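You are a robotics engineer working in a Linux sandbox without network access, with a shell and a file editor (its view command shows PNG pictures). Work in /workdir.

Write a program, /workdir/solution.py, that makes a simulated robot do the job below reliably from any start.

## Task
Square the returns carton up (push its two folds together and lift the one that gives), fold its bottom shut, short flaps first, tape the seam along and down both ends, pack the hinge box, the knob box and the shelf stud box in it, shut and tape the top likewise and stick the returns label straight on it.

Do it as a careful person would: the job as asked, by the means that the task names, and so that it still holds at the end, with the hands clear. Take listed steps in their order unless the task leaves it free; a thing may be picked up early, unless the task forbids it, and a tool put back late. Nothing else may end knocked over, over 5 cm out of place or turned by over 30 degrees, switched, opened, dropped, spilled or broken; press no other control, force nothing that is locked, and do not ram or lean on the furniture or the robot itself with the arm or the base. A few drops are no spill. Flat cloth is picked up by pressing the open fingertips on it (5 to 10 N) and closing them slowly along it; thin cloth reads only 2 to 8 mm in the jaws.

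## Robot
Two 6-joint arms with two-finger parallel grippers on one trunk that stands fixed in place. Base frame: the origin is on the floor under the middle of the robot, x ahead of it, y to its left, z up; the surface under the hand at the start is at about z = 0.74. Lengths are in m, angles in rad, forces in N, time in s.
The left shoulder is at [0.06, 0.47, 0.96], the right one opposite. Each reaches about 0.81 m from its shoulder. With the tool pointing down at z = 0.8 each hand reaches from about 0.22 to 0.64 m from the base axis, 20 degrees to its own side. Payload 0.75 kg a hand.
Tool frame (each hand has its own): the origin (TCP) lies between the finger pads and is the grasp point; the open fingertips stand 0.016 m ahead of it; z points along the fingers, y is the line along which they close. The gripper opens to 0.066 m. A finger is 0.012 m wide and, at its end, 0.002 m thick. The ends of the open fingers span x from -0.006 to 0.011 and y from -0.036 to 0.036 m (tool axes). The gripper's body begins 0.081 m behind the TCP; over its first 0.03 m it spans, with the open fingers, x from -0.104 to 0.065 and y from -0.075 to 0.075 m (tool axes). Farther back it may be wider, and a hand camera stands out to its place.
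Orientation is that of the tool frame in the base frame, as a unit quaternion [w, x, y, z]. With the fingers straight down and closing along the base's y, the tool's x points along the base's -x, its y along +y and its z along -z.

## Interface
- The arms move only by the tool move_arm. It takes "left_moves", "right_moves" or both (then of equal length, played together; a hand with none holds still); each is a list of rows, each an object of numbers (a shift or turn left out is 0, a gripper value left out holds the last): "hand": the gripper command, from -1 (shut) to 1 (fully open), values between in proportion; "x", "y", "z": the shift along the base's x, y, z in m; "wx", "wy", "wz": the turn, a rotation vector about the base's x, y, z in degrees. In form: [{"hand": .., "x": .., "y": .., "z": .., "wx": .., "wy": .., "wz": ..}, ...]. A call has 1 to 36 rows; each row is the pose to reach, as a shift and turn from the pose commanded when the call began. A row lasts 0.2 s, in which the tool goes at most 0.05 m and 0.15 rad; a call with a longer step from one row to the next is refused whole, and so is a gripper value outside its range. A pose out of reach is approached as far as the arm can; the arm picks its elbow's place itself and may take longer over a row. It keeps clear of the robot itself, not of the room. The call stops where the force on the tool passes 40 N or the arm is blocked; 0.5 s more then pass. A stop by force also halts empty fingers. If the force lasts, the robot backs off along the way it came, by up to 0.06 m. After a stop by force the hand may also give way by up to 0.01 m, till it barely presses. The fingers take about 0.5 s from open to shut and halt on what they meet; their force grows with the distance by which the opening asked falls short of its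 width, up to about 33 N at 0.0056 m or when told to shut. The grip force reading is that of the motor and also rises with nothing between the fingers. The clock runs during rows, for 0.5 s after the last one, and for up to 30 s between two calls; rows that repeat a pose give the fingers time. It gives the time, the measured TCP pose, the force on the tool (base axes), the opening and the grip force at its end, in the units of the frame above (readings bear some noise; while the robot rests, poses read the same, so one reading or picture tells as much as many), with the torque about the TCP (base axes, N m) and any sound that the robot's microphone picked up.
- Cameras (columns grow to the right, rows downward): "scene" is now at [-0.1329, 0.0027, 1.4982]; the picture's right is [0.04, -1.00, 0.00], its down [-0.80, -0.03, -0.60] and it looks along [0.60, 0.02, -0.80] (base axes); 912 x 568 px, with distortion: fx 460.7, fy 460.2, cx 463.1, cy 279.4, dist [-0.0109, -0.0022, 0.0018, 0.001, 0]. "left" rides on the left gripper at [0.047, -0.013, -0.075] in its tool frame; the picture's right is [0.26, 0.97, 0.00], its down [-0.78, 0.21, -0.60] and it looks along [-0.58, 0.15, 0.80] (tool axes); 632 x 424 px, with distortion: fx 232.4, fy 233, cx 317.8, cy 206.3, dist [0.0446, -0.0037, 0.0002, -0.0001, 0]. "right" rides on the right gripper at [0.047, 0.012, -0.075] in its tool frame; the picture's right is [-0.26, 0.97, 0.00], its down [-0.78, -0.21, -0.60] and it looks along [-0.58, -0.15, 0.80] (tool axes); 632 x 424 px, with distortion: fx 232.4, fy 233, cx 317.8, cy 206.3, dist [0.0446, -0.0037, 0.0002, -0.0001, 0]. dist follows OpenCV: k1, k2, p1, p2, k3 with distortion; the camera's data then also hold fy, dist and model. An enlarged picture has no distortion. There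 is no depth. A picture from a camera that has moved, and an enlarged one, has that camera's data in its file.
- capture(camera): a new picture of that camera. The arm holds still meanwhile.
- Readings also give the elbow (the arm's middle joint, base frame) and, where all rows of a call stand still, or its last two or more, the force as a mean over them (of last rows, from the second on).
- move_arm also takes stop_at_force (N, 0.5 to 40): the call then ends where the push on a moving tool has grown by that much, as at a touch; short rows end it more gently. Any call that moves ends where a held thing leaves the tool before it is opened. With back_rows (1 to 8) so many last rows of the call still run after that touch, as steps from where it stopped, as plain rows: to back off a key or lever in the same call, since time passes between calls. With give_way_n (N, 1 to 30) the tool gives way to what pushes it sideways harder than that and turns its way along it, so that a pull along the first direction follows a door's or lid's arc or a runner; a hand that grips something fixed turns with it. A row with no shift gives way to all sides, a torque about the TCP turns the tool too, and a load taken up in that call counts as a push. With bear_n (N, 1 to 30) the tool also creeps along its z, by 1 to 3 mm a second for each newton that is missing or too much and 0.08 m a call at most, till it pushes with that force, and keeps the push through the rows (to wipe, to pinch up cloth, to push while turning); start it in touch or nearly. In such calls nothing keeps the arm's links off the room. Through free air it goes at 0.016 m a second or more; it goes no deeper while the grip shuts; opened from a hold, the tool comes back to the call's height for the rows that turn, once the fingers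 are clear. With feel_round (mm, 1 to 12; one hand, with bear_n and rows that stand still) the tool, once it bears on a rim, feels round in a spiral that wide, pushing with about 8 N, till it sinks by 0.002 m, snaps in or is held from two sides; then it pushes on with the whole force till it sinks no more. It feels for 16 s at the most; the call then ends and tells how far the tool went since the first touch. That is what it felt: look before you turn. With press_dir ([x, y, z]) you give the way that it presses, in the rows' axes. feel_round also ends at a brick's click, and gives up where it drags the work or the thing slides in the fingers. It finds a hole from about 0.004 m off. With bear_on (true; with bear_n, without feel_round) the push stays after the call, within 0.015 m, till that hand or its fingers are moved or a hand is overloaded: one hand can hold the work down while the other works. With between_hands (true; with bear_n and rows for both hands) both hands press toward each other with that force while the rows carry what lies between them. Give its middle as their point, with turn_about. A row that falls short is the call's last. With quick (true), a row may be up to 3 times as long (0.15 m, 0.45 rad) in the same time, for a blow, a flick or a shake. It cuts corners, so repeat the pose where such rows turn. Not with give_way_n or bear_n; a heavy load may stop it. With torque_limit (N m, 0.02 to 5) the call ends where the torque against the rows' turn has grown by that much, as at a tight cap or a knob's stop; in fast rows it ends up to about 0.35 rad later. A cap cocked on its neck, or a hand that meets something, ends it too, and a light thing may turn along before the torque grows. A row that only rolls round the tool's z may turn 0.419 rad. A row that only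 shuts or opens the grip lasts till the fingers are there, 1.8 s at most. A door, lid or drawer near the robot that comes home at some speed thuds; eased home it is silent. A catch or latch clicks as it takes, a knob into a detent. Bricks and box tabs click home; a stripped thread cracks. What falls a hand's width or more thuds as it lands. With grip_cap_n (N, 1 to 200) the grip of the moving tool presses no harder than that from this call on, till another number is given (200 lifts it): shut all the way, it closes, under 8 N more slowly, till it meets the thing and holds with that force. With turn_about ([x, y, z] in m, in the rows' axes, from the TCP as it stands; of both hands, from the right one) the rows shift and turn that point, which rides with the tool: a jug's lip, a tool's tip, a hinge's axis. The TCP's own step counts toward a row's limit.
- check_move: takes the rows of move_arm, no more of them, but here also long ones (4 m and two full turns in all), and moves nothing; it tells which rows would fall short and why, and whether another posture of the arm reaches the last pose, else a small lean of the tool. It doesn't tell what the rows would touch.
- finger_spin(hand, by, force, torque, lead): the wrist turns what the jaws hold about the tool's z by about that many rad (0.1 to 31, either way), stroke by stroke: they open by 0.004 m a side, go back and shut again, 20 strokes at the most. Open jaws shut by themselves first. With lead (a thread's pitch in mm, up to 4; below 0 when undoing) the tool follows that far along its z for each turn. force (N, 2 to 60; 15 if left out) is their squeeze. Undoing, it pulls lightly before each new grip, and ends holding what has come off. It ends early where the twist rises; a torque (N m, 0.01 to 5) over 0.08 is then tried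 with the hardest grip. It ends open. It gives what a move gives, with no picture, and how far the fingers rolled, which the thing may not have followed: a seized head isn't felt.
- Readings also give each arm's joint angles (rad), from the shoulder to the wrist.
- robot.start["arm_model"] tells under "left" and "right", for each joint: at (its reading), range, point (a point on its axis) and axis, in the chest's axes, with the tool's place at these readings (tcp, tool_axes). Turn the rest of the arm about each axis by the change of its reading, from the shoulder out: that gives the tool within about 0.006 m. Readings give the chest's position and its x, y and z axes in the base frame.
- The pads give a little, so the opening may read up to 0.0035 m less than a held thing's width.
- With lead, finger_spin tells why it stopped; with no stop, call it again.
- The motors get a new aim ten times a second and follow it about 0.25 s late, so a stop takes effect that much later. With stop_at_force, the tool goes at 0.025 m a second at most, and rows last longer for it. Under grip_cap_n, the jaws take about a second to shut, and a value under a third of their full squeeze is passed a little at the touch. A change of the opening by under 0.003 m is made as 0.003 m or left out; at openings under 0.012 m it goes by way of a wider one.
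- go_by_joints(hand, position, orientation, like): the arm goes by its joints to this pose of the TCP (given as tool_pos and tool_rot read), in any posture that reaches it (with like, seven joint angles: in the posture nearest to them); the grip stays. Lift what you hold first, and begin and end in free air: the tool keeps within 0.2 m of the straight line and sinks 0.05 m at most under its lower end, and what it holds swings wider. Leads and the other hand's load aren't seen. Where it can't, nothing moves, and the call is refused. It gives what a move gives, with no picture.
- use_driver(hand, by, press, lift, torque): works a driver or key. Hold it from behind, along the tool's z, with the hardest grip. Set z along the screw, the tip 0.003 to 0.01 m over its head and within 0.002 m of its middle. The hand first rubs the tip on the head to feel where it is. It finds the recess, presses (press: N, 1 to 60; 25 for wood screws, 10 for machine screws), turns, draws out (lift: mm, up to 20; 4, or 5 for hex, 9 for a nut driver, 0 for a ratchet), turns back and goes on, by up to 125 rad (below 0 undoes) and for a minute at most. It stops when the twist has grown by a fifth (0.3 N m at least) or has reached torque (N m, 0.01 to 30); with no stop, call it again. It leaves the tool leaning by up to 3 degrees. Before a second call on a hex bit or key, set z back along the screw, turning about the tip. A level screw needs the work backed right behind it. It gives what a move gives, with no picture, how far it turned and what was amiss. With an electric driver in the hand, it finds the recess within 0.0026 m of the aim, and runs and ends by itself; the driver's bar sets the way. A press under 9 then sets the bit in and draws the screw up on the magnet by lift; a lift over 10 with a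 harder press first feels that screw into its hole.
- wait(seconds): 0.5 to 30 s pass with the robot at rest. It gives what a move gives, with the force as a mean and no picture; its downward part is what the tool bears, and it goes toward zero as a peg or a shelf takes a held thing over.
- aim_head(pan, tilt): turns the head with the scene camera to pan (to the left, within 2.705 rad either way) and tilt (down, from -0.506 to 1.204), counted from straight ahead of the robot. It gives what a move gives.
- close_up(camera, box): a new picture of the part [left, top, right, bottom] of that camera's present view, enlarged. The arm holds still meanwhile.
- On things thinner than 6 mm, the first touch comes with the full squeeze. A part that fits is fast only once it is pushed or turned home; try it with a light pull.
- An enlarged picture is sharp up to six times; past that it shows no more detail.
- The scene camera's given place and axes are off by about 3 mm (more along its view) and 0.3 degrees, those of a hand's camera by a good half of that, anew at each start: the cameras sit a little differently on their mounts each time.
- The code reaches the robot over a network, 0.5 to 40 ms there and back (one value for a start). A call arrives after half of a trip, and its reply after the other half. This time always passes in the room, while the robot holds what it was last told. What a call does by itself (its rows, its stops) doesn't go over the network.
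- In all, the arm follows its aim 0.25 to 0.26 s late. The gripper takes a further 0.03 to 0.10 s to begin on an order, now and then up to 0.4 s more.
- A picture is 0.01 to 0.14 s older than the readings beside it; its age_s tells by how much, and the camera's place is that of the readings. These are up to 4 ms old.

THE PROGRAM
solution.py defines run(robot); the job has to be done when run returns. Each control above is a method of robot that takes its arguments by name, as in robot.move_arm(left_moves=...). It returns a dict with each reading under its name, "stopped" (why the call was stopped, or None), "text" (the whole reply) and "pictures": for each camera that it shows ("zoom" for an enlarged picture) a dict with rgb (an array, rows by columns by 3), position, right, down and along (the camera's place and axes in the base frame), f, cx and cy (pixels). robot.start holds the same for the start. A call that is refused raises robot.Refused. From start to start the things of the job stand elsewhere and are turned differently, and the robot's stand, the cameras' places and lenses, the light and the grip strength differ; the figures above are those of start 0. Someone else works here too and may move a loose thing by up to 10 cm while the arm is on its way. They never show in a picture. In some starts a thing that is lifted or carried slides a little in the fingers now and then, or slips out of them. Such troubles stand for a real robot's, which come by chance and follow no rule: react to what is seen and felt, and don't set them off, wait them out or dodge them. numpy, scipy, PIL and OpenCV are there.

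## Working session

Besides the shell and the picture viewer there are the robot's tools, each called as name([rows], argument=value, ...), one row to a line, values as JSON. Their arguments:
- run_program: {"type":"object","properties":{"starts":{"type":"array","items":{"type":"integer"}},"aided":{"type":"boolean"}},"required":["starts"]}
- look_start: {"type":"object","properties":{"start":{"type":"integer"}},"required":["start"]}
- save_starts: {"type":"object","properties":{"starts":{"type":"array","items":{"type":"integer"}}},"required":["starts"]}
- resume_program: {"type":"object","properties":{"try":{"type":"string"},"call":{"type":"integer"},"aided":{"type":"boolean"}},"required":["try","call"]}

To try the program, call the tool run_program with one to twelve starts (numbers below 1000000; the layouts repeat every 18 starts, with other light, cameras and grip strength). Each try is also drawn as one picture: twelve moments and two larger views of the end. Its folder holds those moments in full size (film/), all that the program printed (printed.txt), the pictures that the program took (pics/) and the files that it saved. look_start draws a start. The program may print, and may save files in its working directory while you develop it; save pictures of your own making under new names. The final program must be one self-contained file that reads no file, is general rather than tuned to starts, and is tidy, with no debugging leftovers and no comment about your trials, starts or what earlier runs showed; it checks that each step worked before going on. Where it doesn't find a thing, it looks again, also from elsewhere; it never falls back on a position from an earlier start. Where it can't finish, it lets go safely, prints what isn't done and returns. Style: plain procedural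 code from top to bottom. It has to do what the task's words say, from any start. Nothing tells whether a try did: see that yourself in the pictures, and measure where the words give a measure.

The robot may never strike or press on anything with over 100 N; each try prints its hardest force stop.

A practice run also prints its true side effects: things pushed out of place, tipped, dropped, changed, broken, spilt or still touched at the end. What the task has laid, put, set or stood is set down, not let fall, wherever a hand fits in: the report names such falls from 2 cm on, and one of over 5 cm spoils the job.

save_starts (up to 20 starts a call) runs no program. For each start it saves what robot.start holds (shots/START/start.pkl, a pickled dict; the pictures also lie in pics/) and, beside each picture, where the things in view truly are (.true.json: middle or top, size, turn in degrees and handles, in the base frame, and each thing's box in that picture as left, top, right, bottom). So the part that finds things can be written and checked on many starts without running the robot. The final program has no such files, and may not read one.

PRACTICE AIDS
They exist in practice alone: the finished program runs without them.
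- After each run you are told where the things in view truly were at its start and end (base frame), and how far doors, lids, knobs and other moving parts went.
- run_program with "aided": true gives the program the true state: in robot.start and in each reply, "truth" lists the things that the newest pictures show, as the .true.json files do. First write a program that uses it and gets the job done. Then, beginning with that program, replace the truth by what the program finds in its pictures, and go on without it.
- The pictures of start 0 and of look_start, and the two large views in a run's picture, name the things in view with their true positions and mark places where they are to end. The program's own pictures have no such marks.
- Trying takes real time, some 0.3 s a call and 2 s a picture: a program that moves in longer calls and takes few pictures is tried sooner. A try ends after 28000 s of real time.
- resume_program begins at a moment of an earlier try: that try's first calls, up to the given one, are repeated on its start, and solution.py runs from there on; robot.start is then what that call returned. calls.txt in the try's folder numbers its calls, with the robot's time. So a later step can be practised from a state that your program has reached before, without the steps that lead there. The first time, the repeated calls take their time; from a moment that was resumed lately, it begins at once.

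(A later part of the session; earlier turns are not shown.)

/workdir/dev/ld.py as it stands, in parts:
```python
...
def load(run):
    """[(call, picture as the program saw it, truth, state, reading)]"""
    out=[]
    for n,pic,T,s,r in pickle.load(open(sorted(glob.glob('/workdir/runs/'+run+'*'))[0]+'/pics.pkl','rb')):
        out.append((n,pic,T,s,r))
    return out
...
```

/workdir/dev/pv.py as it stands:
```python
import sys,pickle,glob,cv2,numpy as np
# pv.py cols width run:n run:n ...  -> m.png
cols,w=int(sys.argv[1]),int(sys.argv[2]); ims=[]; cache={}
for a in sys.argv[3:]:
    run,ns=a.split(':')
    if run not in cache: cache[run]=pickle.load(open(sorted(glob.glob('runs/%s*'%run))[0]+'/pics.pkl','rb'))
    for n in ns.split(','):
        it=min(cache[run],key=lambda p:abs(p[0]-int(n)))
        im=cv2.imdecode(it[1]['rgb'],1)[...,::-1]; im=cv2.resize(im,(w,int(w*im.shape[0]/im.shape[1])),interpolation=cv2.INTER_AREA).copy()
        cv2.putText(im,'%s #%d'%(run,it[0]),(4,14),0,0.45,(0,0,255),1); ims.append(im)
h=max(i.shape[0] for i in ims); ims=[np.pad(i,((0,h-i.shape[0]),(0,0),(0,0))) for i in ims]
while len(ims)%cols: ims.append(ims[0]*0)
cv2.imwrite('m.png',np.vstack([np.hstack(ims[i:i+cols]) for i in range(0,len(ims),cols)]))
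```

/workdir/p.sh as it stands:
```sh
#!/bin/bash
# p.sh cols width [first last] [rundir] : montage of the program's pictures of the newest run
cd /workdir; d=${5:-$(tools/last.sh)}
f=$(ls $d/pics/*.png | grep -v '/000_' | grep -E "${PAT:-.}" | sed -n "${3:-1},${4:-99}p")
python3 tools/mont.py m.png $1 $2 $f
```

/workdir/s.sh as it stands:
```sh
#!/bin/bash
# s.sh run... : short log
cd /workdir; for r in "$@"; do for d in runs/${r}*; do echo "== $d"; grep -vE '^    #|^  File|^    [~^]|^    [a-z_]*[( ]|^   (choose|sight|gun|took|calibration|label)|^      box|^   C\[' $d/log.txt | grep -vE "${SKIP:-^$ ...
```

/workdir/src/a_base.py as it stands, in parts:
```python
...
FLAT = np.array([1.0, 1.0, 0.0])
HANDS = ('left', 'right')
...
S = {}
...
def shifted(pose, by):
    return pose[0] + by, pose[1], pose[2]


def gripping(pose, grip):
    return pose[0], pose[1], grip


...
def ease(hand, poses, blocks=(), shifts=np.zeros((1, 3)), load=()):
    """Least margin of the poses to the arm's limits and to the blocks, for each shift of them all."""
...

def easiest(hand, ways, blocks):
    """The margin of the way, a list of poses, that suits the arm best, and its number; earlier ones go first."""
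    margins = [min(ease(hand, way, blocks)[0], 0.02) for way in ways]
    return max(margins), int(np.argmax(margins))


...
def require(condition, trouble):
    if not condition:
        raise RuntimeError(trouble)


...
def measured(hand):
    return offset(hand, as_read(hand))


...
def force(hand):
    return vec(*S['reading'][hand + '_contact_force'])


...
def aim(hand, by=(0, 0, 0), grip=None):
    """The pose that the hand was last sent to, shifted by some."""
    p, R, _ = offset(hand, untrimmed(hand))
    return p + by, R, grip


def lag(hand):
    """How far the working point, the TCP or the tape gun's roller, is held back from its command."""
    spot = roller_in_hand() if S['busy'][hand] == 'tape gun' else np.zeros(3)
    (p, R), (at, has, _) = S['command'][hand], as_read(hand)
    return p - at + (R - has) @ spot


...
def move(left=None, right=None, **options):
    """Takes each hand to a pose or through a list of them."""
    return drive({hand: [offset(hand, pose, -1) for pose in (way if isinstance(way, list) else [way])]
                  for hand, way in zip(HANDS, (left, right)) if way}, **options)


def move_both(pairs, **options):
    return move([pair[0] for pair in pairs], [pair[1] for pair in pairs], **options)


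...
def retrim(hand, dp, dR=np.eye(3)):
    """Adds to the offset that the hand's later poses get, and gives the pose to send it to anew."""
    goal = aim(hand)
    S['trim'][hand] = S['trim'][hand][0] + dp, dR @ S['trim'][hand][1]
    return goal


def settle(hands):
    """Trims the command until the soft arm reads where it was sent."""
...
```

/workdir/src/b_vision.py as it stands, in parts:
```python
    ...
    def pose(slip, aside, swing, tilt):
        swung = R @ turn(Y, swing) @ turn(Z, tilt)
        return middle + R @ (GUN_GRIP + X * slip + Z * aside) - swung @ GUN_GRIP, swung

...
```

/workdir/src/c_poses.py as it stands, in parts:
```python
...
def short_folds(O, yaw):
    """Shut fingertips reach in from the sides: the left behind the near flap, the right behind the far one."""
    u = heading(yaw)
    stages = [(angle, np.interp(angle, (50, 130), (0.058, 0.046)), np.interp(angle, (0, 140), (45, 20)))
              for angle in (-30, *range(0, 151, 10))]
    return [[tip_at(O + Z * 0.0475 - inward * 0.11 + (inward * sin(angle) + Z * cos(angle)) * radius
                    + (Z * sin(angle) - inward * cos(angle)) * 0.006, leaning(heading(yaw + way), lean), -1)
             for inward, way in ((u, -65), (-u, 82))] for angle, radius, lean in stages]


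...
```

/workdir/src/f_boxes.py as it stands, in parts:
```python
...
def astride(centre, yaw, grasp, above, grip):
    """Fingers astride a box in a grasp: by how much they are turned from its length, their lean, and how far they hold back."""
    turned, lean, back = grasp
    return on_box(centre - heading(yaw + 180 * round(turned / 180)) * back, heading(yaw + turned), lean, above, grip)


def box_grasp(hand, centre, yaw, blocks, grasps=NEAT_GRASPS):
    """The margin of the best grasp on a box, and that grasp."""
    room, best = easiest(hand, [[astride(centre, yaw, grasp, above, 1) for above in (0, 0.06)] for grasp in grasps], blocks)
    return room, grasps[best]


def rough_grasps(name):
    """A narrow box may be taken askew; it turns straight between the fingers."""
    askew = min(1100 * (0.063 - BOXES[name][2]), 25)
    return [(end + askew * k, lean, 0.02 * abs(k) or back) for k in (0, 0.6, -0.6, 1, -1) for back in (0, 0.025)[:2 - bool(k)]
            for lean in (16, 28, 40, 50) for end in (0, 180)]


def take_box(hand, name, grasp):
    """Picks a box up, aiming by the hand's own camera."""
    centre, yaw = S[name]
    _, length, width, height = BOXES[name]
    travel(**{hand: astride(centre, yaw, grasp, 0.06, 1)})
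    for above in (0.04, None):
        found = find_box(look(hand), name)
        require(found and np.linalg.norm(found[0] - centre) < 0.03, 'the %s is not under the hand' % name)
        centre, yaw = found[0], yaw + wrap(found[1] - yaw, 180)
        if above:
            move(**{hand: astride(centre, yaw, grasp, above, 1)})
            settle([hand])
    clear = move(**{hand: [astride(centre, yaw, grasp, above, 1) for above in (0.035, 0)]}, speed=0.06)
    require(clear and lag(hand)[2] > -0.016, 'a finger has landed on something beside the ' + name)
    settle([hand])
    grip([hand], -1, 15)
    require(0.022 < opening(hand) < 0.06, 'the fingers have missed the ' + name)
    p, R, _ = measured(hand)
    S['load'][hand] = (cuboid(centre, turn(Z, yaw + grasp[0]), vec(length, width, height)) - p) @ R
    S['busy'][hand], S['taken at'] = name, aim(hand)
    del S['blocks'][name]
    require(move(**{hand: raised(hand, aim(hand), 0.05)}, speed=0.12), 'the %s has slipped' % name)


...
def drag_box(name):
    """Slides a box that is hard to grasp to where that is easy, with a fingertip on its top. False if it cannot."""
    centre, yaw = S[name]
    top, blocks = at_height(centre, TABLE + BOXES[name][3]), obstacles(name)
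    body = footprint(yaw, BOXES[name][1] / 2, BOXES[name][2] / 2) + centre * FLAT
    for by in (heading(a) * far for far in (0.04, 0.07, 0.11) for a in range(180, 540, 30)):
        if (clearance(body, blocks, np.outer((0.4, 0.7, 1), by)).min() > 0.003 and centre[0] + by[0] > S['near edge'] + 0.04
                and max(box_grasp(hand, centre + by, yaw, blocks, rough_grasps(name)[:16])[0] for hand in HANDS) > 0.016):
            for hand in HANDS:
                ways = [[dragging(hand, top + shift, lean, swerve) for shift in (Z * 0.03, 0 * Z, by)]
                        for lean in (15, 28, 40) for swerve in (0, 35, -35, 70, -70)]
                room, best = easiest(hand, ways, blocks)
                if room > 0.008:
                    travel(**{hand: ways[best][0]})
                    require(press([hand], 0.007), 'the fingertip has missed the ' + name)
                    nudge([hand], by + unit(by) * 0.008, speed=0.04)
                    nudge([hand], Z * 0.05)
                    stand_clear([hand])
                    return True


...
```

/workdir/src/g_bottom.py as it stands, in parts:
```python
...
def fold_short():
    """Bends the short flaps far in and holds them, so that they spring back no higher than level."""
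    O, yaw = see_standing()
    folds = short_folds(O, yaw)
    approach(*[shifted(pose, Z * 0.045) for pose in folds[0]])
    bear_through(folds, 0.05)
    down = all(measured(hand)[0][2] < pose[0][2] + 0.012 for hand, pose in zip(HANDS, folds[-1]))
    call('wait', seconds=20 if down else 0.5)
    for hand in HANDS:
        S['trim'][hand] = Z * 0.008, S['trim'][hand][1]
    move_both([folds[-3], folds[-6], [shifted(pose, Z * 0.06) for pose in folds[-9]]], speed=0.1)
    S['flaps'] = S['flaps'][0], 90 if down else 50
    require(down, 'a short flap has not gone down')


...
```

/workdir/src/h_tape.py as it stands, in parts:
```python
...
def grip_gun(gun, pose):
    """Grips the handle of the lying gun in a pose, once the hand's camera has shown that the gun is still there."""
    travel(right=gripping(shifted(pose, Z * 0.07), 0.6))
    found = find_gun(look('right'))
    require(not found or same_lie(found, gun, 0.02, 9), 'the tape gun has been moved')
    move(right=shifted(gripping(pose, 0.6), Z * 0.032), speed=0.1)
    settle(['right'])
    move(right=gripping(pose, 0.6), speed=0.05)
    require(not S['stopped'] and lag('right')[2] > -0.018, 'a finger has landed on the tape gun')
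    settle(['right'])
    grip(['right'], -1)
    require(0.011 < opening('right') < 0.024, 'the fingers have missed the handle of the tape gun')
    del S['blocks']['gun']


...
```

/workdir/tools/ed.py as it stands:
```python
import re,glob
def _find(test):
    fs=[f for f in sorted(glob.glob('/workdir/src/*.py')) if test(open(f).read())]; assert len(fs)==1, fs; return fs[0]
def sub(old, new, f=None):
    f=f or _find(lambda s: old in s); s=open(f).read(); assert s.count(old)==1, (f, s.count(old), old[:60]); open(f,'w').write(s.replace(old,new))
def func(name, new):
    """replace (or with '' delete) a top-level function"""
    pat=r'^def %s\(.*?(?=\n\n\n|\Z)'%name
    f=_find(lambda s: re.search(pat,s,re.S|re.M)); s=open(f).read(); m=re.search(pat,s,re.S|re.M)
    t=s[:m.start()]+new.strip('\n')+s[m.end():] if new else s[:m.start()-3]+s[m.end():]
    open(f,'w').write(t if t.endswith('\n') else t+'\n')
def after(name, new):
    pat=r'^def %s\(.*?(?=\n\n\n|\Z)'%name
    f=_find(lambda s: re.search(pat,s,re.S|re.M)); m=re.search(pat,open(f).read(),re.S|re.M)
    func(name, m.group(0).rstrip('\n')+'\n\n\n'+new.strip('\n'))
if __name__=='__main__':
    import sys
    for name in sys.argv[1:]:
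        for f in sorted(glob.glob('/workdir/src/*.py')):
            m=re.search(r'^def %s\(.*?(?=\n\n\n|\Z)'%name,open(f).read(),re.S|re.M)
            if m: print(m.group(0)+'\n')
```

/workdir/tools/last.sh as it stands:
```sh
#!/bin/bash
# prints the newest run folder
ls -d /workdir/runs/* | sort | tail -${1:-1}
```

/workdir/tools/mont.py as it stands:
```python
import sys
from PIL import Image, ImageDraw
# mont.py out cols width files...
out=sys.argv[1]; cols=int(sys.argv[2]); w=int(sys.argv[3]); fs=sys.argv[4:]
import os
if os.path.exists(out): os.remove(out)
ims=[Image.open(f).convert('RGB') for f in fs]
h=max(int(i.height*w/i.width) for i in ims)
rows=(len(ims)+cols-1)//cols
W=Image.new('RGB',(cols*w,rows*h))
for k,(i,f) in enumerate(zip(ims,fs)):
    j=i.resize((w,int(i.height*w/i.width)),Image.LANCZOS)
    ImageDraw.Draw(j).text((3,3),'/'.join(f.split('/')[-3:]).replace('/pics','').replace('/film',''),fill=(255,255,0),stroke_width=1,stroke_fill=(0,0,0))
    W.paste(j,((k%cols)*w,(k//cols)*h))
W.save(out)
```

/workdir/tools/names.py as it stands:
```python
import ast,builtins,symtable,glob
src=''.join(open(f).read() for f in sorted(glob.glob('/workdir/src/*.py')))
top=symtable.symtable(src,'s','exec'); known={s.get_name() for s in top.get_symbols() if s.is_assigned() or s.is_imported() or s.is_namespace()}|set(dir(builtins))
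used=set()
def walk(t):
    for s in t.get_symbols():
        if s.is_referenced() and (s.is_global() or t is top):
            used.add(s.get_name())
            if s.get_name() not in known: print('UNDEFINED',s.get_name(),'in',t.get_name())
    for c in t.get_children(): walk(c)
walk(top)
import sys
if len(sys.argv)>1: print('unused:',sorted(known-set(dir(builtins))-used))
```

resume_program(try="127_start9", call=134, aided=true)

```text
start 9: the program ran to its end; ended at 195 s after 31 calls; force stops 0; side effects: none; picture: runs/130_start9/film.png
truly, at the start (base frame, m): returns carton middle [0.306, -0.247, 0.742], turned -90.0 degrees; hinge box middle [0.245, 0.158, 0.759], turned -104.0 degrees; returns carton inside top [0.262, -0.247, 0.818], turned -90.0 degrees; knob box middle [0.239, -0.03, 0.759], turned 106.0 degrees; shelf stud box middle [0.402, -0.079, 0.754], turned -24.0 degrees; returns label middle [0.365, 0.119, 0.815], turned -54.0 degrees; label feeder middle [0.386, 0.134, 0.777], turned -54.0 degrees; returns carton back top flap middle [0.395, -0.397, 0.751], turned to 0.0 degrees (shut 90.0, open 0.0); leaflet middle [0.609, -0.269, 0.873], turned -92.0 degrees; returns carton back wall middle [0.306, -0.397, 0.751], turned to 178.0 degrees (shut 90.0, open 0.0); returns carton front top flap middle [0.395, -0.247, 0.742], turned to 0.0 degrees (shut 90.0, open 0.0); returns carton left top flap middle [0.391, -0.212, 0.748], turned to 0.0 degrees (shut 90.0, open 0.0); returns carton back bottom flap middle [0.217, -0.397, 0.751], turned to 0.0 degrees (shut 90.0, open 0.0); returns carton left wall middle [0.307, -0.212, 0.748], turned to 2.0 degrees (shut 90.0, open 0.0); returns carton left bottom flap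 middle [0.222, -0.212, 0.748], turned to 0.0 degrees (shut 90.0, open 0.0); returns carton front bottom flap middle [0.218, -0.247, 0.742], turned to 0.0 degrees (shut 90.0, open 0.0)
truly, at the end (base frame, m): returns carton middle [0.306, -0.247, 0.742], turned -90.0 degrees; hinge box middle [0.293, 0.336, 0.759], turned -113.0 degrees; returns carton inside top [0.262, -0.247, 0.818], turned -90.0 degrees; knob box middle [0.514, 0.299, 0.759], turned 54.0 degrees; shelf stud box middle [0.413, 0.34, 0.754], turned -149.0 degrees; returns label middle [0.365, 0.119, 0.815], turned -54.0 degrees; blue tape gun middle [0.356, -0.66, 0.769], turned -11.0 degrees; returns carton right wall middle [0.306, -0.432, 0.744], turned to 2.0 degrees (shut 90.0, open 0.0); returns carton right top flap middle [0.391, -0.432, 0.744], turned to -0.0 degrees (shut 90.0, open 0.0); returns carton back wall middle [0.306, -0.397, 0.751], turned to 178.0 degrees (shut 90.0, open 0.0); returns carton back bottom flap middle [0.217, -0.397, 0.751], turned to 0.0 degrees (shut 90.0, open 0.0); returns carton back top flap middle [0.395, -0.397, 0.751], turned to 0.0 degrees (shut 90.0, open 0.0)
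truly, parts that move: returns carton back top flap turns from 90 (shut) to 0 (open) degrees: 0 at the start, 0 to 0 on the way, 0 at the end; returns carton back wall turns from 90 (shut) to 0 (open) degrees: 178 at the start, 178 to 178 on the way, 178 at the end; returns carton front top flap turns from 90 (shut) to 0 (open) degrees: 0 at the start, 0 to 0 on the way, 0 at the end; returns carton left top flap turns from 90 (shut) to 0 (open) degrees: 0 at the start, 0 to 0 on the way, 0 at the end; returns carton back bottom flap turns from 90 (shut) to 0 (open) degrees: 0 at the start, 0 to 0 on the way, 0 at the end; returns carton left wall turns from 90 (shut) to 0 (open) degrees: 2 at the start, 2 to 2 on the way, 2 at the end; returns carton left bottom flap turns from 90 (shut) to 0 (open) degrees: 0 at the start, 0 to 0 on the way, 0 at the end; returns carton front bottom flap turns from 90 (shut) to 0 (open) degrees: 0 at the start, 0 to 0 on the way, 0 at the end
```

```bash
cd /workdir && sed 's/  */ /g; s/\[ /[/g; s/ r\[.*//' runs/130_start9/log.txt | cut -c1-150; python3 dev/pv.py 3 460 130_start9:142,147,148
```

```text
 knob box #135 [0.517 0.076] 55 err [2. 0.] -0.8
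 #137 l[0.529 0.085 0.828] lag[3 -6 2] F[-2 3 1] o65
 #138 l[0.527 0.083 0.825] lag[2 -5 6] F[4 -2 -1] o65
 #140 l[0.519 0.087 0.801] lag[3 -7 11] F[5 -2 0] o65
 #141 l[0.518 0.085 0.804] lag[4 -6 16] F[7 -4 -2] o65
 #142 l[0.516 0.085 0.805] lag[8 -5 20] F[0 -1 -3] o65
 #144 l[0.522 0.083 0.789] lag[2 -3 -4] F[0 0 1] o65
 #145 l[0.515 0.086 0.765] lag[6 -4 0] F[-4 2 2] o65
 #146 l[0.519 0.085 0.767] lag[7 -3 1] F[-5 4 1] o65
 #147 l[0.521 0.084 0.767] lag[5 -2 1] F[0 1 0] o46
 #148 l[0.516 0.086 0.795] lag[9 -4 24] F[0 -1 -4] o46
 took knob box [199.8 28. 0.02] #148 l[0.516 0.086 0.795] lag[9 -4 24] F[0 -1 -4] o46
 box-tip [-5. 3. -4.] 2
 #150 l[0.513 0.311 0.789] lag[2 -1 -4] F[0 -1 0] o46
 #151 l[0.513 0.31 0.78 ] lag[4 -2 1] F[2 0 -1] o46
 #152 l[0.513 0.31 0.78 ] lag[6 -3 6] F[3 -1 -2] o46
 #153 l[0.515 0.309 0.779] lag[4 -2 3] F[2 0 -1] o46
 #154 l[0.516 0.309 0.779] lag[3 -2 -1] F[0 -1 -1] o46
 #155 l[0.517 0.309 0.778] lag[2 -2 -4] F[0 -1 0] o46
 #156 l[0.517 0.309 0.774] lag[2 -2 -4] F[0 0 1] o46
 #157 l[0.517 0.309 0.77 ] lag[2 -2 -4] F[0 0 0] o46
 #158 l[0.516 0.309 0.767] lag[3 -2 -5] F[1 1 0] o46
 #159 l[0.517 0.309 0.766] lag[2 -2 -8] F[-4 2 6] o46
 #160 l[0.517 0.309 0.766] lag[2 -2 -12] F[-3 2 10] o46
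 #161 l[0.515 0.309 0.758] lag[4 -2 -4] F[-2 1 2] o58
 #162 l[0.511 0.309 0.805] lag[8 -2 10] F[1 1 -2] o58
 knob box #164 [0.516 0.301] 54 err [2. 2.] 0.3
MARK 164 shift_box t=194 real=35 O[0.306 -0.322 0.746] y-90.0 t[1. -0. -0.] th2.0 
```

View /workdir/m.png

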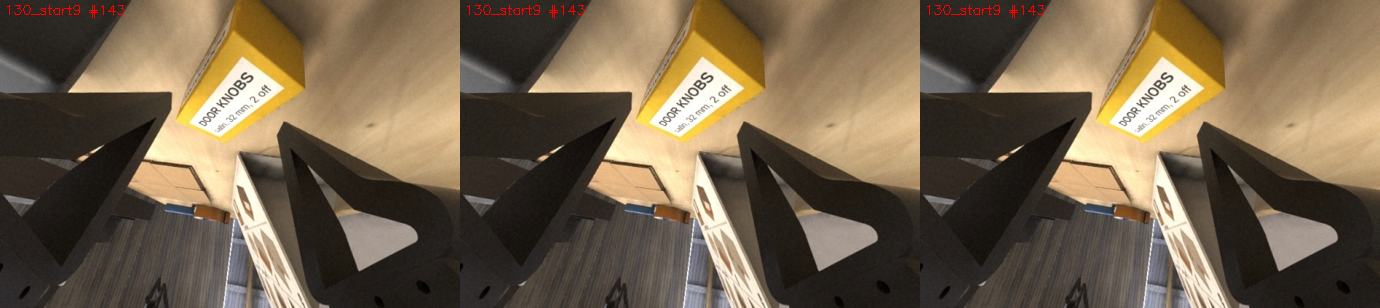

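```bash
cd /workdir && ls runs/127_start9/pics | sed -n 1,400p | tr '\n' ' ' | grep -o "1[3-6][0-9]_[a-z]*.png" | tr '\n' ' '; ls runs/127_start9/film; sed -n 140,150p runs/127_start9/calls.txt; cat > /tmp/a.py <<'P'
exec(open('dev/ld.py').read())
for it in load('127_start9'):
    if 135<=it[0]<=165:
        r=it[4]; print(it[0], r['left_tool_pos'], r['left_contact_force'], r['left_opening'], it[2].get('knob box',{}).get('centre'))
P
python3 /tmp/a.py
```

```text
131_right.png 155_zoom.png 156_zoom.png 161_left.png 165_left.png 00_0s.png
01_6s.png
02_6s.png
03_35s.png
04_59s.png
05_82s.png
06_102s.png
07_131s.png
08_166s.png
09_212s.png
10_265s.png
11_324s.png
140 167.9 s move_arm
141 168.6 s move_arm
142 169.4 s move_arm
143 169.4 s capture
144 170.8 s move_arm
145 171.6 s move_arm
146 172.7 s move_arm
147 177.2 s move_arm
148 179.2 s wait
149 181.0 s move_arm
150 182.6 s move_arm
135 [0.2843, 0.6234, 1.0312] [0.2, -0.5, -1.8] 0.065 [0.515, 0.076, 0.759]
139 [0.5286, 0.0817, 0.8243] [6.6, -3.6, -0.7] 0.065 [0.515, 0.076, 0.759]
143 [0.5255, 0.0816, 0.8156] [-1.3, 1.2, -1.2] 0.065 [0.515, 0.076, 0.759]
154 [0.2915, 0.6211, 1.0393] [1.7, 2.0, 1.3] 0.066 [0.52, 0.073, 0.759]
156 [0.5348, 0.0779, 0.8335] [-5.9, 3.7, 0.3] 0.066 [0.52, 0.073, 0.759]
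160 [0.5295, 0.0799, 0.8144] [3.5, -2.8, -1.3] 0.066 [0.52, 0.073, 0.759]
```

```bash
cd /workdir && PYTHONPATH=tools python3 - <<'P'
from ed import *
after('bear_through','''def lower(hand, pose):
    """Feels its way down to a pose, making up for the arm's drift. False if something holds the hand up."""
    for _ in range(16):
        miss = pose[0] - measured(hand)[0]
        if miss[2] > -0.002 or lag(hand)[2] < -0.015 or force(hand)[2] > 18:
            break
        move(**{hand: (aim(hand)[0] + miss * FLAT * 0.7 + Z * max(miss[2], -0.009), pose[1], None)}, speed=0.05)
    retrim(hand, aim(hand)[0] - measured(hand)[0])
    return miss[2] > -0.009
''')
sub('''    clear = move(**{hand: [astride(centre, yaw, grasp, above, 1) for above in (0.035, 0)]}, speed=0.06)
    require(clear and lag(hand)[2] > -0.016, 'a finger has landed on something beside the ' + name)
    settle([hand])
''','''    move(**{hand: astride(centre, yaw, grasp, 0.033, 1)}, speed=0.06)
    require(lower(hand, astride(centre, yaw, grasp, 0, 1)), 'a finger has landed on or beside the ' + name)
''')
sub('''    move(right=gripping(pose, 0.6), speed=0.05)
    require(not S['stopped'] and lag('right')[2] > -0.018, 'a finger has landed on the tape gun')
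    settle(['right'])
''','''    require(lower('right', pose), 'a finger has landed on the tape gun')
''')
sub('''def easiest(hand, ways, blocks):''','''def easiest(hand, ways, blocks, enough=0.02):''')
sub("min(ease(hand, way, blocks)[0], 0.02) for way in ways","min(ease(hand, way, blocks)[0], enough) for way in ways")
sub("for above in (0, 0.06)] for grasp in grasps], blocks)","for above in (0, 0.06)] for grasp in grasps], blocks, 0.012)")
sub("rough_grasps(name)[:16])[0] for hand in HANDS) > 0.016)","rough_grasps(name)[:16])[0] for hand in HANDS) > 0.0115)")
P
python3 tools/names.py; time python3 dev/bx2.py 0 | cut -c1-200; N=200 W=170 ./s.sh 127_start1 | awk '/== runs\/127_start12/{exit} {print}' | grep -v "^ c #" | tail -42
```

```text
0 Lk(0,16,0:12) Ls(0,16,25:12) => h34,21:0 k31,44:25 s54,44:25 3s
1 Lk(0,16,0:12) Ls(0,16,0:12) => h26,25:12 k30,44:25 s43,44:25 2s
2 Lh(0,16,0:12) Lk(0,16,0:12) Ls(0,28,25:12) => h43,48:24 k41,34:25 s54,45:19 2s
3 Lh(0,16,0:12) Lk(180,16,0:12) Ls(0,16,0:12) => h43,54:25 k30,54:25 s31,42:25 3s
4 Lk(0,16,0:12) Lh(0,16,25:12) Ls(0,50,25:12) => h49,38:25 k40,44:24 s60,44:21 3s
5 Lh(0,16,0:12) Lk(0,16,0:12) Ls(0,28,0:12) => h45,44:25 k36,36:24 s53,36:25 3s
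6 Lh(0,16,0:12) Lk(0,16,0:12) Ls(0,16,0:12) => h45,54:25 k37,42:25 s55,50:25 3s
7 Lh(0,16,0:12) dragk[2. 4.] Lk(0,28,0:12) Rs(0,40,25:12) Ls(180,16,0:12) => h46,40:25 k52,30:25 s37,30:25 3s
8 Lh(0,16,0:12) Lk(0,16,0:12) Rs(-23,40,20:12) => h35,40:25 k47,36:25 s29,20:18 3s
9 Ls(0,28,25:12) Lh(173,50,12:12) Rk(200,40,20:12) Lk(180,16,0:12) => h48,28:25 k55,20:25 s39,34:25 3s
10 Lk(168,50,12:12) dragh[-5.  0.] Lh(0,16,0:12) Rs(166,40,12:12) Ls(0,16,0:12) => h33,40:25 k27,26:25 s39,32:24 3s
11 Lk(0,16,0:12) Ls(23,40,20:11) => h31,29:25 k36,44:25 s48,44:25 3s
12 dragk[-5.  0.] Lk(180,16,0:12) Rs(0,16,0:12) Ls(0,16,0:12) Rh(0,16,0:12) Lh(0,16,0:12) => h48,22:25 k45,34:25 s36,28:22 3s
13 Lh(0,16,0:12) Lk(180,16,0:12) Rs(0,28,25:12) => h35,40:25 k27,29:25 s27,18:5 3s
14 Lh(180,16,0:12) Rs(0,40,0:12) Ls(0,16,0:12) => h29,44:25 k32,28:7 s39,38:25 3s
15 Lh(0,16,0:12) Ls(0,16,0:12) => h43,54:25 k37,37:14 s53,52:21 3s
16 Lk(0,16,0:12) Ls(0,16,0:12) dragh[ 4. -2.] Lh(0,16,0:12) => h28,38:21 k38,43:25 s42,34:25 3s
17 Lh(0,16,0:12) Lk(180,16,0:12) Ls(0,16,0:12) => h34,44:25 k38,34:25 s48,44:25 3s
MARK 632 spread_flaps t=785 O[0.369 -0.038 0.792] y-175.0 th90.3 bb=90 bt=-59 fb=90 ft=-66 
 shelf stud box #633 [0.435 0.437] 31 err [6 -0] 1.2
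MARK 662 pack_box t=822 O[0.37 -0.041 0.792] y-175.0 th90.3 bt=-59 fb=90 ft=-66 lb=90 
 inside s[-59 -9 21] 0 t0
 hinge box #663 [0.265 0.247] -2 err [3 -0] 0.9
MARK 692 pack_box t=857 O[0.37 -0.041 0.792] y-175.0 th90.3 bt=-59 fb=90 ft=-66 lb=90 
 inside h[14 -8 25] -1 t4 s[-59 -9 21] 0 t0
 knob box #693 [0.296 0.441] 30 err [6 2] 0.7
MARK 722 pack_box t=889 O[0.37 -0.041 0.792] y-175.0 th90.3 bt=-59 fb=90 ft=-66 lb=90 
 inside h[14 -8 25] 0 t4 k[1 -7 62] 1 t4 s[-59 -9 21] 0 t0
MARK 746 fold_short t=933 O[0.361 -0.041 0.792] y-176.0 th90.2 bb=90 bt=-59 fb=90 ft=-66 lb=90 lt=95 rt=84 
 raised flap False th90.2 bb=90 bt=84 fb=90 ft=90 lb=90 lt=95 rt=90 
MARK 779 fold_long t=962 O[0.359 -0.041 0.792] y-176.0 th90.2 bb=90 bt=84 fb=90 ft=90 lb=90 lt=95 rt=90 
 tape #781 ......... near wall False
MARK 795 take_gun t=983 w90.2 bb=90 bt=83 fb=90 ft=90 lb=90 lt=95 
 tape #825 .....##### near wall False
 wall done
MARK 881 put_gun_back t=1068 w90.2 bb=90 bt=90 fb=90 ft=90 lb=90 lt=95 
 tape #888 .....##### near wall False
 stroke -> [0.43 0 ] 93
 stroke -> [0.43 0 ] 93
 stroke -> [0.37 -0.04] 160
MARK 931 arrange t=1123 O[0.364 -0.04 0.792] y-21.0 th90.2 bb=90 bt=90 fb=90 ft=90 lb=90 lt=95 rt=90 
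 tape #933 #####.... near wall True
MARK 955 take_gun t=1148 w90.2 bb=90 bt=90 fb=90 ft=90 lb=90 lt=95 
 tape #988 #.#.###### near wall True
 wall done
MARK 1048 put_gun_back t=1238 w90.2 bb=90 bt=90 fb=90 ft=90 lb=90 lt=95 
 tape #1055 ########## near wall True
 stroke -> [0.43 0 ] 3
 stroke -> [0.43 0 ] 93
 stroke -> [0.43 0 ] 93
 stroke -> [0.37 -0.04] 160
MARK 1111 arrange t=1303 O[0.364 -0.039 0.792] y160.0 th90.2 bt=90 fb=90 ft=90 lb=90 lt=95 rb=90 rt=90 
 tape #1114 ########## near wall True
MARK 1114 tape_seam t=1307 
 stroke -> [0.41 -0.04] -20
MARK 1129 arrange t=1322 O[0.408 -0.039 0.792] y161.0 th90.2 bt=90 fb=90 ft=90 lb=90 lt=95 rb=90 rt=90 
 STOP #1150 stopped in row 11 (left hand): the force on the tool passed its limit at 40 N (the readings are from after the stop); the commanded pose is now the measured o
MARK 1155 take_label t=1359 O[0.408 -0.039 0.792] y161.0 th90.2 bt=90 ft=90 rt=90 
 held label #1156 None (array([0.401, 0.24 , 0.815]), 26.0, 0)
Stopped, because the label is not in the hand Not done: labelling it.
real	0m51.183s
user	0m47.240s
sys	0m4.090s
```

```bash
cd /workdir && PYTHONPATH=tools python3 - <<'P'
from ed import *
sub("for angle in (-30, *range(0, 151, 10))]","for angle in (-30, *range(0, 161, 10))]")
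sub("move_both([folds[-3], folds[-6], [shifted(pose, Z * 0.06) for pose in folds[-9]]], speed=0.1)","move_both([folds[-4], folds[-7], [shifted(pose, Z * 0.06) for pose in folds[-10]]], speed=0.1)")
P
./b.sh -r 127_start1 1129 'V["verbose"]=1; V["keep"]=1
_g=grip
def grip(*a,**k):
    peek(0.25, measured("left")[0]); look("left"); r=_g(*a,**k); peek(0.25, measured("left")[0]); look("left"); return r
S["label depth"]=0
take_label()'
```

```text
built
```

resume_program(try="127_start1", call=1129, aided=true)

```text
start 1: the program ran to its end; ended at 1334 s after 13 calls; force stops 0; side effects: none; picture: runs/131_start1/film.png
truly, at the start (base frame, m): returns carton middle [0.434, -0.083, 0.742], turned -79.0 degrees; hinge box middle [0.262, 0.247, 0.759], turned 177.0 degrees; returns carton inside top [0.39, -0.092, 0.818], turned -79.0 degrees; knob box middle [0.282, 0.078, 0.759], turned 100.0 degrees; shelf stud box middle [0.428, 0.098, 0.754], turned -31.0 degrees; returns label middle [0.401, 0.24, 0.815], turned -64.0 degrees; returns carton left bottom flap middle [0.344, -0.065, 0.748], turned to 0.0 degrees (shut 90.0, open 0.0); returns carton front bottom flap middle [0.347, -0.1, 0.742], turned to 0.0 degrees (shut 90.0, open 0.0); returns carton left wall middle [0.427, -0.049, 0.748], turned to 2.0 degrees (shut 90.0, open 0.0); returns carton back bottom flap middle [0.375, -0.247, 0.751], turned to 0.0 degrees (shut 90.0, open 0.0); label feeder middle [0.424, 0.252, 0.777], turned -64.0 degrees; returns carton back wall middle [0.462, -0.23, 0.751], turned to 178.0 degrees (shut 90.0, open 0.0); returns carton left top flap middle [0.511, -0.032, 0.748], turned to 0.0 degrees (shut 90.0, open 0.0); returns carton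 front top flap middle [0.521, -0.066, 0.742], turned to 0.0 degrees (shut 90.0, open 0.0); returns carton back top flap middle [0.55, -0.213, 0.751], turned to 0.0 degrees (shut 90.0, open 0.0); leaflet middle [0.72, -0.114, 0.873], turned -78.0 degrees
truly, at the end (base frame, m): returns carton middle [0.383, -0.111, 0.792], turned 161.0 degrees; returns carton inside top [0.408, -0.038, 0.748], turned 161.0 degrees; shelf stud box middle [0.348, -0.028, 0.761], turned 70.0 degrees; returns label middle [0.401, 0.24, 0.815], turned -64.0 degrees; label feeder middle [0.424, 0.252, 0.777], turned -64.0 degrees; returns carton right wall middle [0.303, -0.002, 0.792], turned to 90.2 degrees (shut 90.0, open 0.0); returns carton back wall middle [0.434, 0.034, 0.792], turned to 89.8 degrees (shut 90.0, open 0.0); returns carton right top flap middle [0.339, -0.014, 0.839], turned to 89.9 degrees (shut 90.0, open 0.0); returns carton back top flap middle [0.422, -0.002, 0.843], turned to 90.2 degrees (shut 90.0, open 0.0); returns carton front top flap middle [0.396, -0.075, 0.843], turned to 90.1 degrees (shut 90.0, open 0.0); returns carton left top flap middle [0.479, -0.062, 0.836], turned to 94.8 degrees (shut 90.0, open 0.0); returns carton left wall middle [0.514, -0.075, 0.792], turned to 90.2 degrees (shut 90.0, open 0.0); blue tape gun middle [0.497, -0.54, 0.769], turned 18.0 degrees
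truly, parts that move: returns carton left bottom flap turns from 90 (shut) to 0 (open) degrees: 0 at the start, -5.5 to 150.5 on the way, 89.7 at the end; returns carton front bottom flap turns from 90 (shut) to 0 (open) degrees: 0 at the start, -0.3 to 90.4 on the way, 90 at the end; returns carton left wall turns from 90 (shut) to 0 (open) degrees: 2 at the start, 2 to 135 on the way, 90.2 at the end; returns carton back bottom flap turns from 90 (shut) to 0 (open) degrees: 0 at the start, -10.8 to 90.4 on the way, 90 at the end; returns carton back wall turns from 90 (shut) to 0 (open) degrees: 178 at the start, 45 to 178 on the way, 89.8 at the end; returns carton left top flap turns from 90 (shut) to 0 (open) degrees: 0 at the start, -1.4 to 156.6 on the way, 94.8 at the end; returns carton front top flap turns from 90 (shut) to 0 (open) degrees: 0 at the start, -118.6 to 90.4 on the way, 90.1 at the end; returns carton back top flap turns from 90 (shut) to 0 (open) degrees: 0 at the start, -107.4 to 90.4 on the way, 90.2 at the end
    raise RuntimeError(trouble)
RuntimeError: the label feeder has been moved
```

```bash
cd /workdir && sed 's/  */ /g; s/\[ /[/g; s/ r\[.*//' runs/131_start1/log.txt | cut -c1-150; ls runs/131_start1/pics; ./p.sh 3 460
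```

```text
 label [0.404 0.238] 26 err [3. -2.] -0.5
 #1139 l[0.32 0.203 0.832] lag[-3 -8 -2] F[0 3 2] o46
 #1140 l[0.319 0.198 0.834] lag[-2 -8 -2] F[-1 2 2] o46
 label [0.419 0.246] 25 err [18. 6.] -1.3
 File "<string>", line 6, in <module>
 File "solution.py", line 2369, in g
 r = f(*a, **k)
 File "solution.py", line 2165, in take_label
 require(np.linalg.norm(see_label()[0] - label[0]) < 0.012, 'the label feeder has been moved')
 ~~~~~~~^^^^^^^^^^^^^^^^^^^^^^^^^^^^^^^^^^^^^^^^^^^^^^^^^^^^^^^^^^^^^^^^^^^^^^^^^^^^^^^^^^^^^^
 File "solution.py", line 207, in require
 raise RuntimeError(trouble)
RuntimeError: the label feeder has been moved

 at error #1141 l[0.319 0.198 0.834] lag[-2 -8 -2] F[-1 2 2] o46
MARK 1141 error t=1334 real=12 O[0.408 -0.039 0.792] y161.0 t[-0. -0. 1.] th90.2 bb=90 bt=90 fb=90 ft=90 lb=90 lt=95 rt=90 
1188_zoom.json
1188_zoom.png
1189_zoom.json
1189_zoom.png
1190_scene.json
1190_scene.png
1193_scene.json
1193_scene.png
1195_scene.json
1195_scene.png
1196_zoom.json
1196_zoom.png
1200_zoom.json
1200_zoom.png
1201_zoom.json
1201_zoom.png
```

View /workdir/m.png

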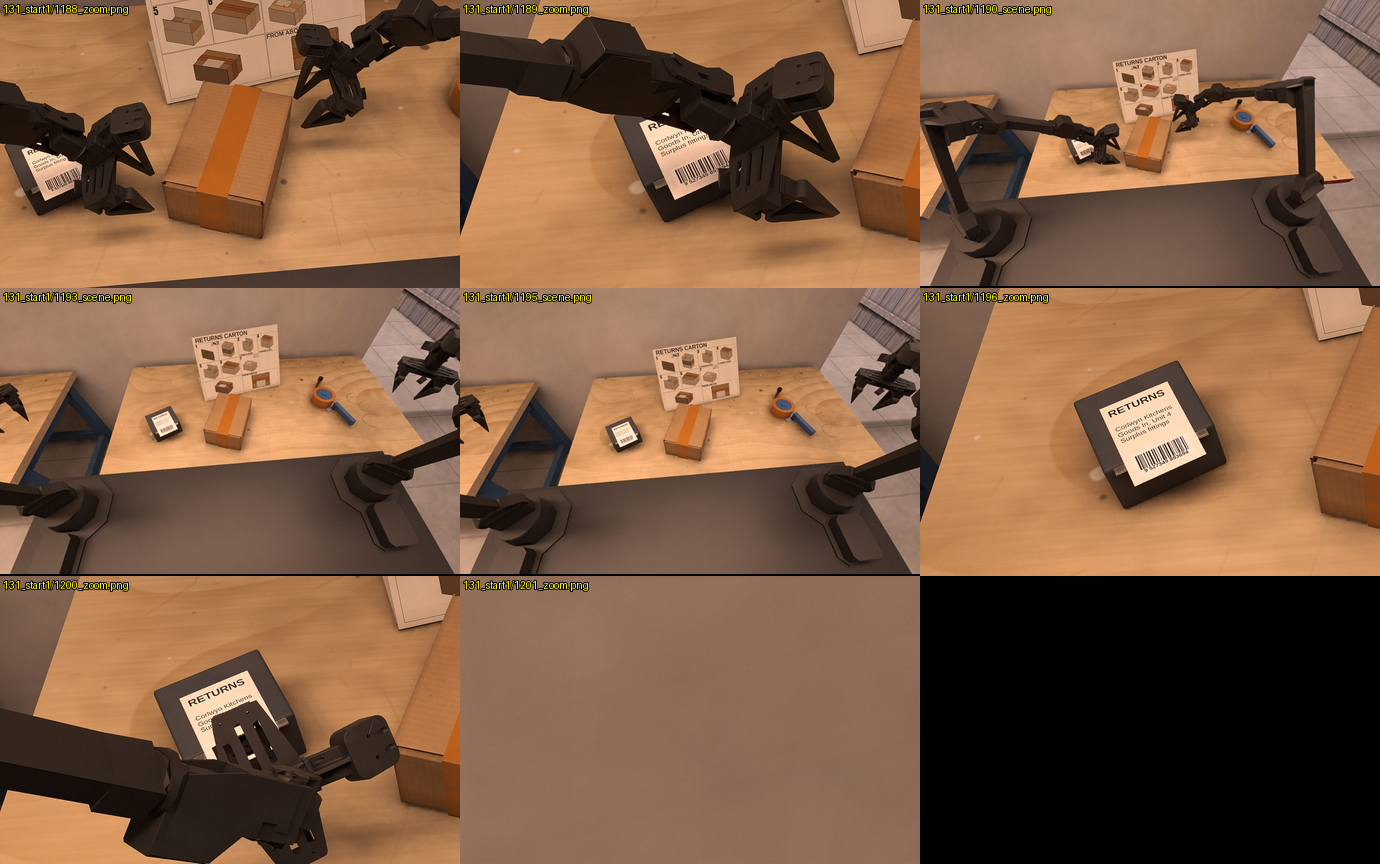

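```bash
cd /workdir && sed -n 1138,1152p runs/127_start1/calls.txt | tr '\n' ';'; ./b.sh -r 127_start1 1129 'V["verbose"]=1; V["keep"]=1
stand_clear()
label = see_label()
options = [(pitch, swerve) for swerve in (0, -20, 20) for pitch in (25, 35, 45)]
ways = [[at_feeder(label, along, above, *option) for along, above in ((-0.025, 0.008), (0.016, -0.002), (-0.004, 0.028), (-0.034, 0.1))] for option in options]
print([(o, round(ease("left", w, obstacles("feeder"))[0]*1000)) for o, w in zip(options, ways)])
best = easiest("left", ways, obstacles("feeder"))[1]; way = ways[best]; print(options[best])
travel(left=way[0]); print(find_label(look("left")), label)
move(left=way[1], speed=0.05); settle(["left"]); look("left")
grip(["left"], -1); look("left")
for k in (0.33,0.66,1): move(left=(way[1][0]+(way[2][0]-way[1][0])*k, way[1][1], -1), speed=0.05)
look("left")
for k in (0.33,0.66,1): move(left=(way[2][0]+(way[3][0]-way[2][0])*k, way[1][1], -1), speed=0.05)
look("left"); peek(0.4, measured("left")[0]); mark()'
```

```text
1138 1332.3 s move_arm;1139 1333.0 s move_arm;1140 1333.8 s move_arm;1141 1333.8 s close_up;1142 1333.8 s capture;1143 1337.9 s move_arm;1144 1339.0 s aim_head;1145 1339.0 s capture;1146 1340.1 s aim_head;1147 1340.1 s capture;1148 1340.2 s close_up;1149 1348.0 s move_arm;1150 1350.9 s move_arm;1151 1352.9 s move_arm;1152 1355.8 s move_arm;built
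```

resume_program(try="127_start1", call=1129, aided=true)

```text
start 1: the program ran to its end; ended at 1342 s after 21 calls; force stops 0; side effects: rt label is still touched; picture: runs/132_start1/film.png
truly, at the start (base frame, m): returns carton middle [0.434, -0.083, 0.742], turned -79.0 degrees; hinge box middle [0.262, 0.247, 0.759], turned 177.0 degrees; returns carton inside top [0.39, -0.092, 0.818], turned -79.0 degrees; knob box middle [0.282, 0.078, 0.759], turned 100.0 degrees; shelf stud box middle [0.428, 0.098, 0.754], turned -31.0 degrees; returns label middle [0.401, 0.24, 0.815], turned -64.0 degrees; returns carton left bottom flap middle [0.344, -0.065, 0.748], turned to 0.0 degrees (shut 90.0, open 0.0); returns carton front bottom flap middle [0.347, -0.1, 0.742], turned to 0.0 degrees (shut 90.0, open 0.0); returns carton left wall middle [0.427, -0.049, 0.748], turned to 2.0 degrees (shut 90.0, open 0.0); returns carton back bottom flap middle [0.375, -0.247, 0.751], turned to 0.0 degrees (shut 90.0, open 0.0); label feeder middle [0.424, 0.252, 0.777], turned -64.0 degrees; returns carton back wall middle [0.462, -0.23, 0.751], turned to 178.0 degrees (shut 90.0, open 0.0); returns carton left top flap middle [0.511, -0.032, 0.748], turned to 0.0 degrees (shut 90.0, open 0.0); returns carton front top flap middle [0.521, -0.066, 0.742], turned to 0.0 degrees (shut 90.0, open 0.0); returns carton back top flap middle [0.55, -0.213, 0.751], turned to 0.0 degrees (shut 90.0, open 0.0); leaflet middle [0.72, -0.114, 0.873], turned -78.0 degrees
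truly, at the end (base frame, m): returns carton middle [0.383, -0.111, 0.792], turned 161.0 degrees; returns label middle [0.341, 0.219, 0.868], turned -64.0 degrees; label feeder middle [0.424, 0.252, 0.777], turned -64.0 degrees; returns carton right top flap middle [0.339, -0.014, 0.839], turned to 89.9 degrees (shut 90.0, open 0.0); returns carton right wall middle [0.303, -0.002, 0.792], turned to 90.2 degrees (shut 90.0, open 0.0); returns carton back wall middle [0.434, 0.034, 0.792], turned to 89.8 degrees (shut 90.0, open 0.0); returns carton back top flap middle [0.422, -0.002, 0.843], turned to 90.2 degrees (shut 90.0, open 0.0); returns carton front top flap middle [0.396, -0.075, 0.843], turned to 90.1 degrees (shut 90.0, open 0.0); blue tape gun middle [0.497, -0.54, 0.769], turned 18.0 degrees
truly, parts that move: returns carton left bottom flap turns from 90 (shut) to 0 (open) degrees: 0 at the start, 0 to 0 on the way, 0 at the end; returns carton front bottom flap turns from 90 (shut) to 0 (open) degrees: 0 at the start, 0 to 90 on the way, 90 at the end; returns carton left wall turns from 90 (shut) to 0 (open) degrees: 2 at the start, 2 to 90.2 on the way, 90.2 at the end; returns carton back bottom flap turns from 90 (shut) to 0 (open) degrees: 0 at the start, 0 to 90 on the way, 90 at the end; returns carton back wall turns from 90 (shut) to 0 (open) degrees: 178 at the start, 89.8 to 178 on the way, 89.8 at the end; returns carton left top flap turns from 90 (shut) to 0 (open) degrees: 0 at the start, 0 to 94.8 on the way, 94.8 at the end; returns carton front top flap turns from 90 (shut) to 0 (open) degrees: 0 at the start, 0 to 90.1 on the way, 90.1 at the end; returns carton back top flap turns from 90 (shut) to 0 (open) degrees: 0 at the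 start, 0 to 90.2 on the way, 90.2 at the end
```

```bash
cd /workdir && sed 's/  */ /g; s/\[ /[/g; s/ r\[.*//' runs/132_start1/log.txt | cut -c1-200; ./p.sh 3 460 -7 -1
```

```text
 label [0.403 0.238] 26 err [2. -2.] -0.1
[((25, 0), 4), ((35, 0), 3), ((45, 0), 23), ((25, -20), 1), ((35, -20), 1), ((45, -20), 22), ((25, 20), -2), ((35, 20), 15), ((45, 20), 30)]
(45, 0)
 #1133 l[0.317 0.201 0.832] lag[-2 -7 -1] F[0 3 1] o46
 #1134 l[0.318 0.197 0.834] lag[-1 -7 -1] F[-1 2 1] o46
(array([0.409, 0.244, 0.815]), np.float64(26.451906840102808)) (array([0.403, 0.238, 0.815]), np.float64(25.91903538275669))
 #1136 l[0.352 0.21 0.826] lag[2 -1 -3] F[0 1 1] o46
 #1137 l[0.357 0.214 0.824] lag[1 0 -3] F[-1 0 1] o46
 #1139 l[0.356 0.214 0.827] lag[2 1 -7] F[-7 1 12] o7
 #1141 l[0.359 0.215 0.838] lag[-7 -4 -8] F[5 0 9] o2
 #1142 l[0.356 0.217 0.845] lag[-10 -8 -4] F[6 -1 4] o0
 #1143 l[0.342 0.211 0.847] lag[-2 -6 4] F[3 -2 -2] o0
 #1145 l[0.332 0.209 0.869] lag[-1 -8 6] F[0 1 -2] o0
 #1146 l[0.323 0.204 0.892] lag[-1 -7 6] F[0 1 -3] o0
 #1147 l[0.313 0.2 0.917] lag[-1 -8 6] F[0 1 -2] o0
MARK 1149 t=1342 real=24 O[0.408 -0.039 0.792] y161.0 t[-0. -0. 1.] th90.2 bt=90 fb=90 ft=90 lt=95 rb=90 rt=90 sed: invalid option -- '7'
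Usage: sed [OPTION]... {script-only-if-no-other-script} [input-file]...

  -n, --quiet, --silent
                 suppress automatic printing of pattern space
      --debug
                 annotate program execution
  -e script, --expression=script
                 add the script to the commands to be executed
  -f script-file, --file=script-file
                 add the contents of script-file to the commands to be executed
  --follow-symlinks
                 follow symlinks when processing in place
  -i[SUFFIX], --in-place[=SUFFIX]
                 edit files in place (makes backup if SUFFIX supplied)
  -l N, --line-length=N
                 specify the desired line-wrap length for the 'l' command
  --posix
                 disable all GNU extensions.
  -E, -r, --regexp-extended
                 use extended regular expressions in the script
                 (for portability use POSIX -E).
  -s, --separate
                 consider files as separate rather than as a single,
                 continuous long stream.
      --sandbox
                 operate in sandbox mode (disable e/r/w commands).
  -u, --unbuffered
                 load minimal amounts of data from the input files and flush
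                 the output buffers more often
  -z, --null-data
                 separate lines by NUL characters
      --help     display this help and exit
      --version  output version information and exit

If no -e, --expression, -f, or --file option is given, then the first
non-option argument is taken as the sed script to interpret.  All
remaining arguments are names of input files; if no input files are
specified, then the standard input is read.

GNU sed home page: <https://www.gnu.org/software/sed/>.
General help using GNU software: <https://www.gnu.org/gethelp/>.
Traceback (most recent call last):
  File "/workdir/tools/mont.py", line 8, in <module>
    h=max(int(i.height*w/i.width) for i in ims)
ValueError: max() iterable argument is empty
```

View /workdir/m.png

```text
The path /workdir/m.png does not exist. Please provide a valid path.
```

```bash
cd /workdir && python3 dev/pv.py 3 460 132_start1:1135,1138,1140,1144,1148,1149; python3 - <<'P'
import pickle
for it in pickle.load(open('runs/132_start1/pics.pkl','rb')):
    print(it[0], it[2].get('returns label'), it[2].get('label feeder') if it[0]<1135 else '')
P
```

```text
1131 {'name': 'returns label', 'centre': [0.401, 0.24, 0.815], 'size': [0.076, 0.114, 0.0], 'yaw': -64.0, 'tilt': 0, 'foot_top_z': [0.814, 0.816]} None
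1135 {'name': 'returns label', 'centre': [0.401, 0.24, 0.815], 'size': [0.076, 0.114, 0.0], 'yaw': -64.0, 'tilt': 0, 'foot_top_z': [0.814, 0.816]} 
1138 {'name': 'returns label', 'centre': [0.401, 0.24, 0.815], 'size': [0.076, 0.114, 0.0], 'yaw': -64.0, 'tilt': 0, 'foot_top_z': [0.814, 0.816]} 
1140 {'name': 'returns label', 'centre': [0.401, 0.241, 0.818], 'size': [0.076, 0.114, 0.0], 'yaw': -64.0, 'tilt': 0, 'foot_top_z': [0.815, 0.821]} 
1144 {'name': 'returns label', 'centre': [0.385, 0.237, 0.829], 'size': [0.076, 0.114, 0.0], 'yaw': -64.0, 'tilt': 1, 'foot_top_z': [0.815, 0.843]} 
1148 {'name': 'returns label', 'centre': [0.341, 0.219, 0.868], 'size': [0.076, 0.114, 0.0], 'yaw': -64.0, 'tilt': 55, 'foot_top_z': [0.822, 0.914]} 
1149 {'name': 'returns label', 'centre': [0.341, 0.219, 0.868], 'size': [0.076, 0.114, 0.0], 'yaw': -64.0, 'tilt': 55, 'foot_top_z': [0.822, 0.914]} 
```

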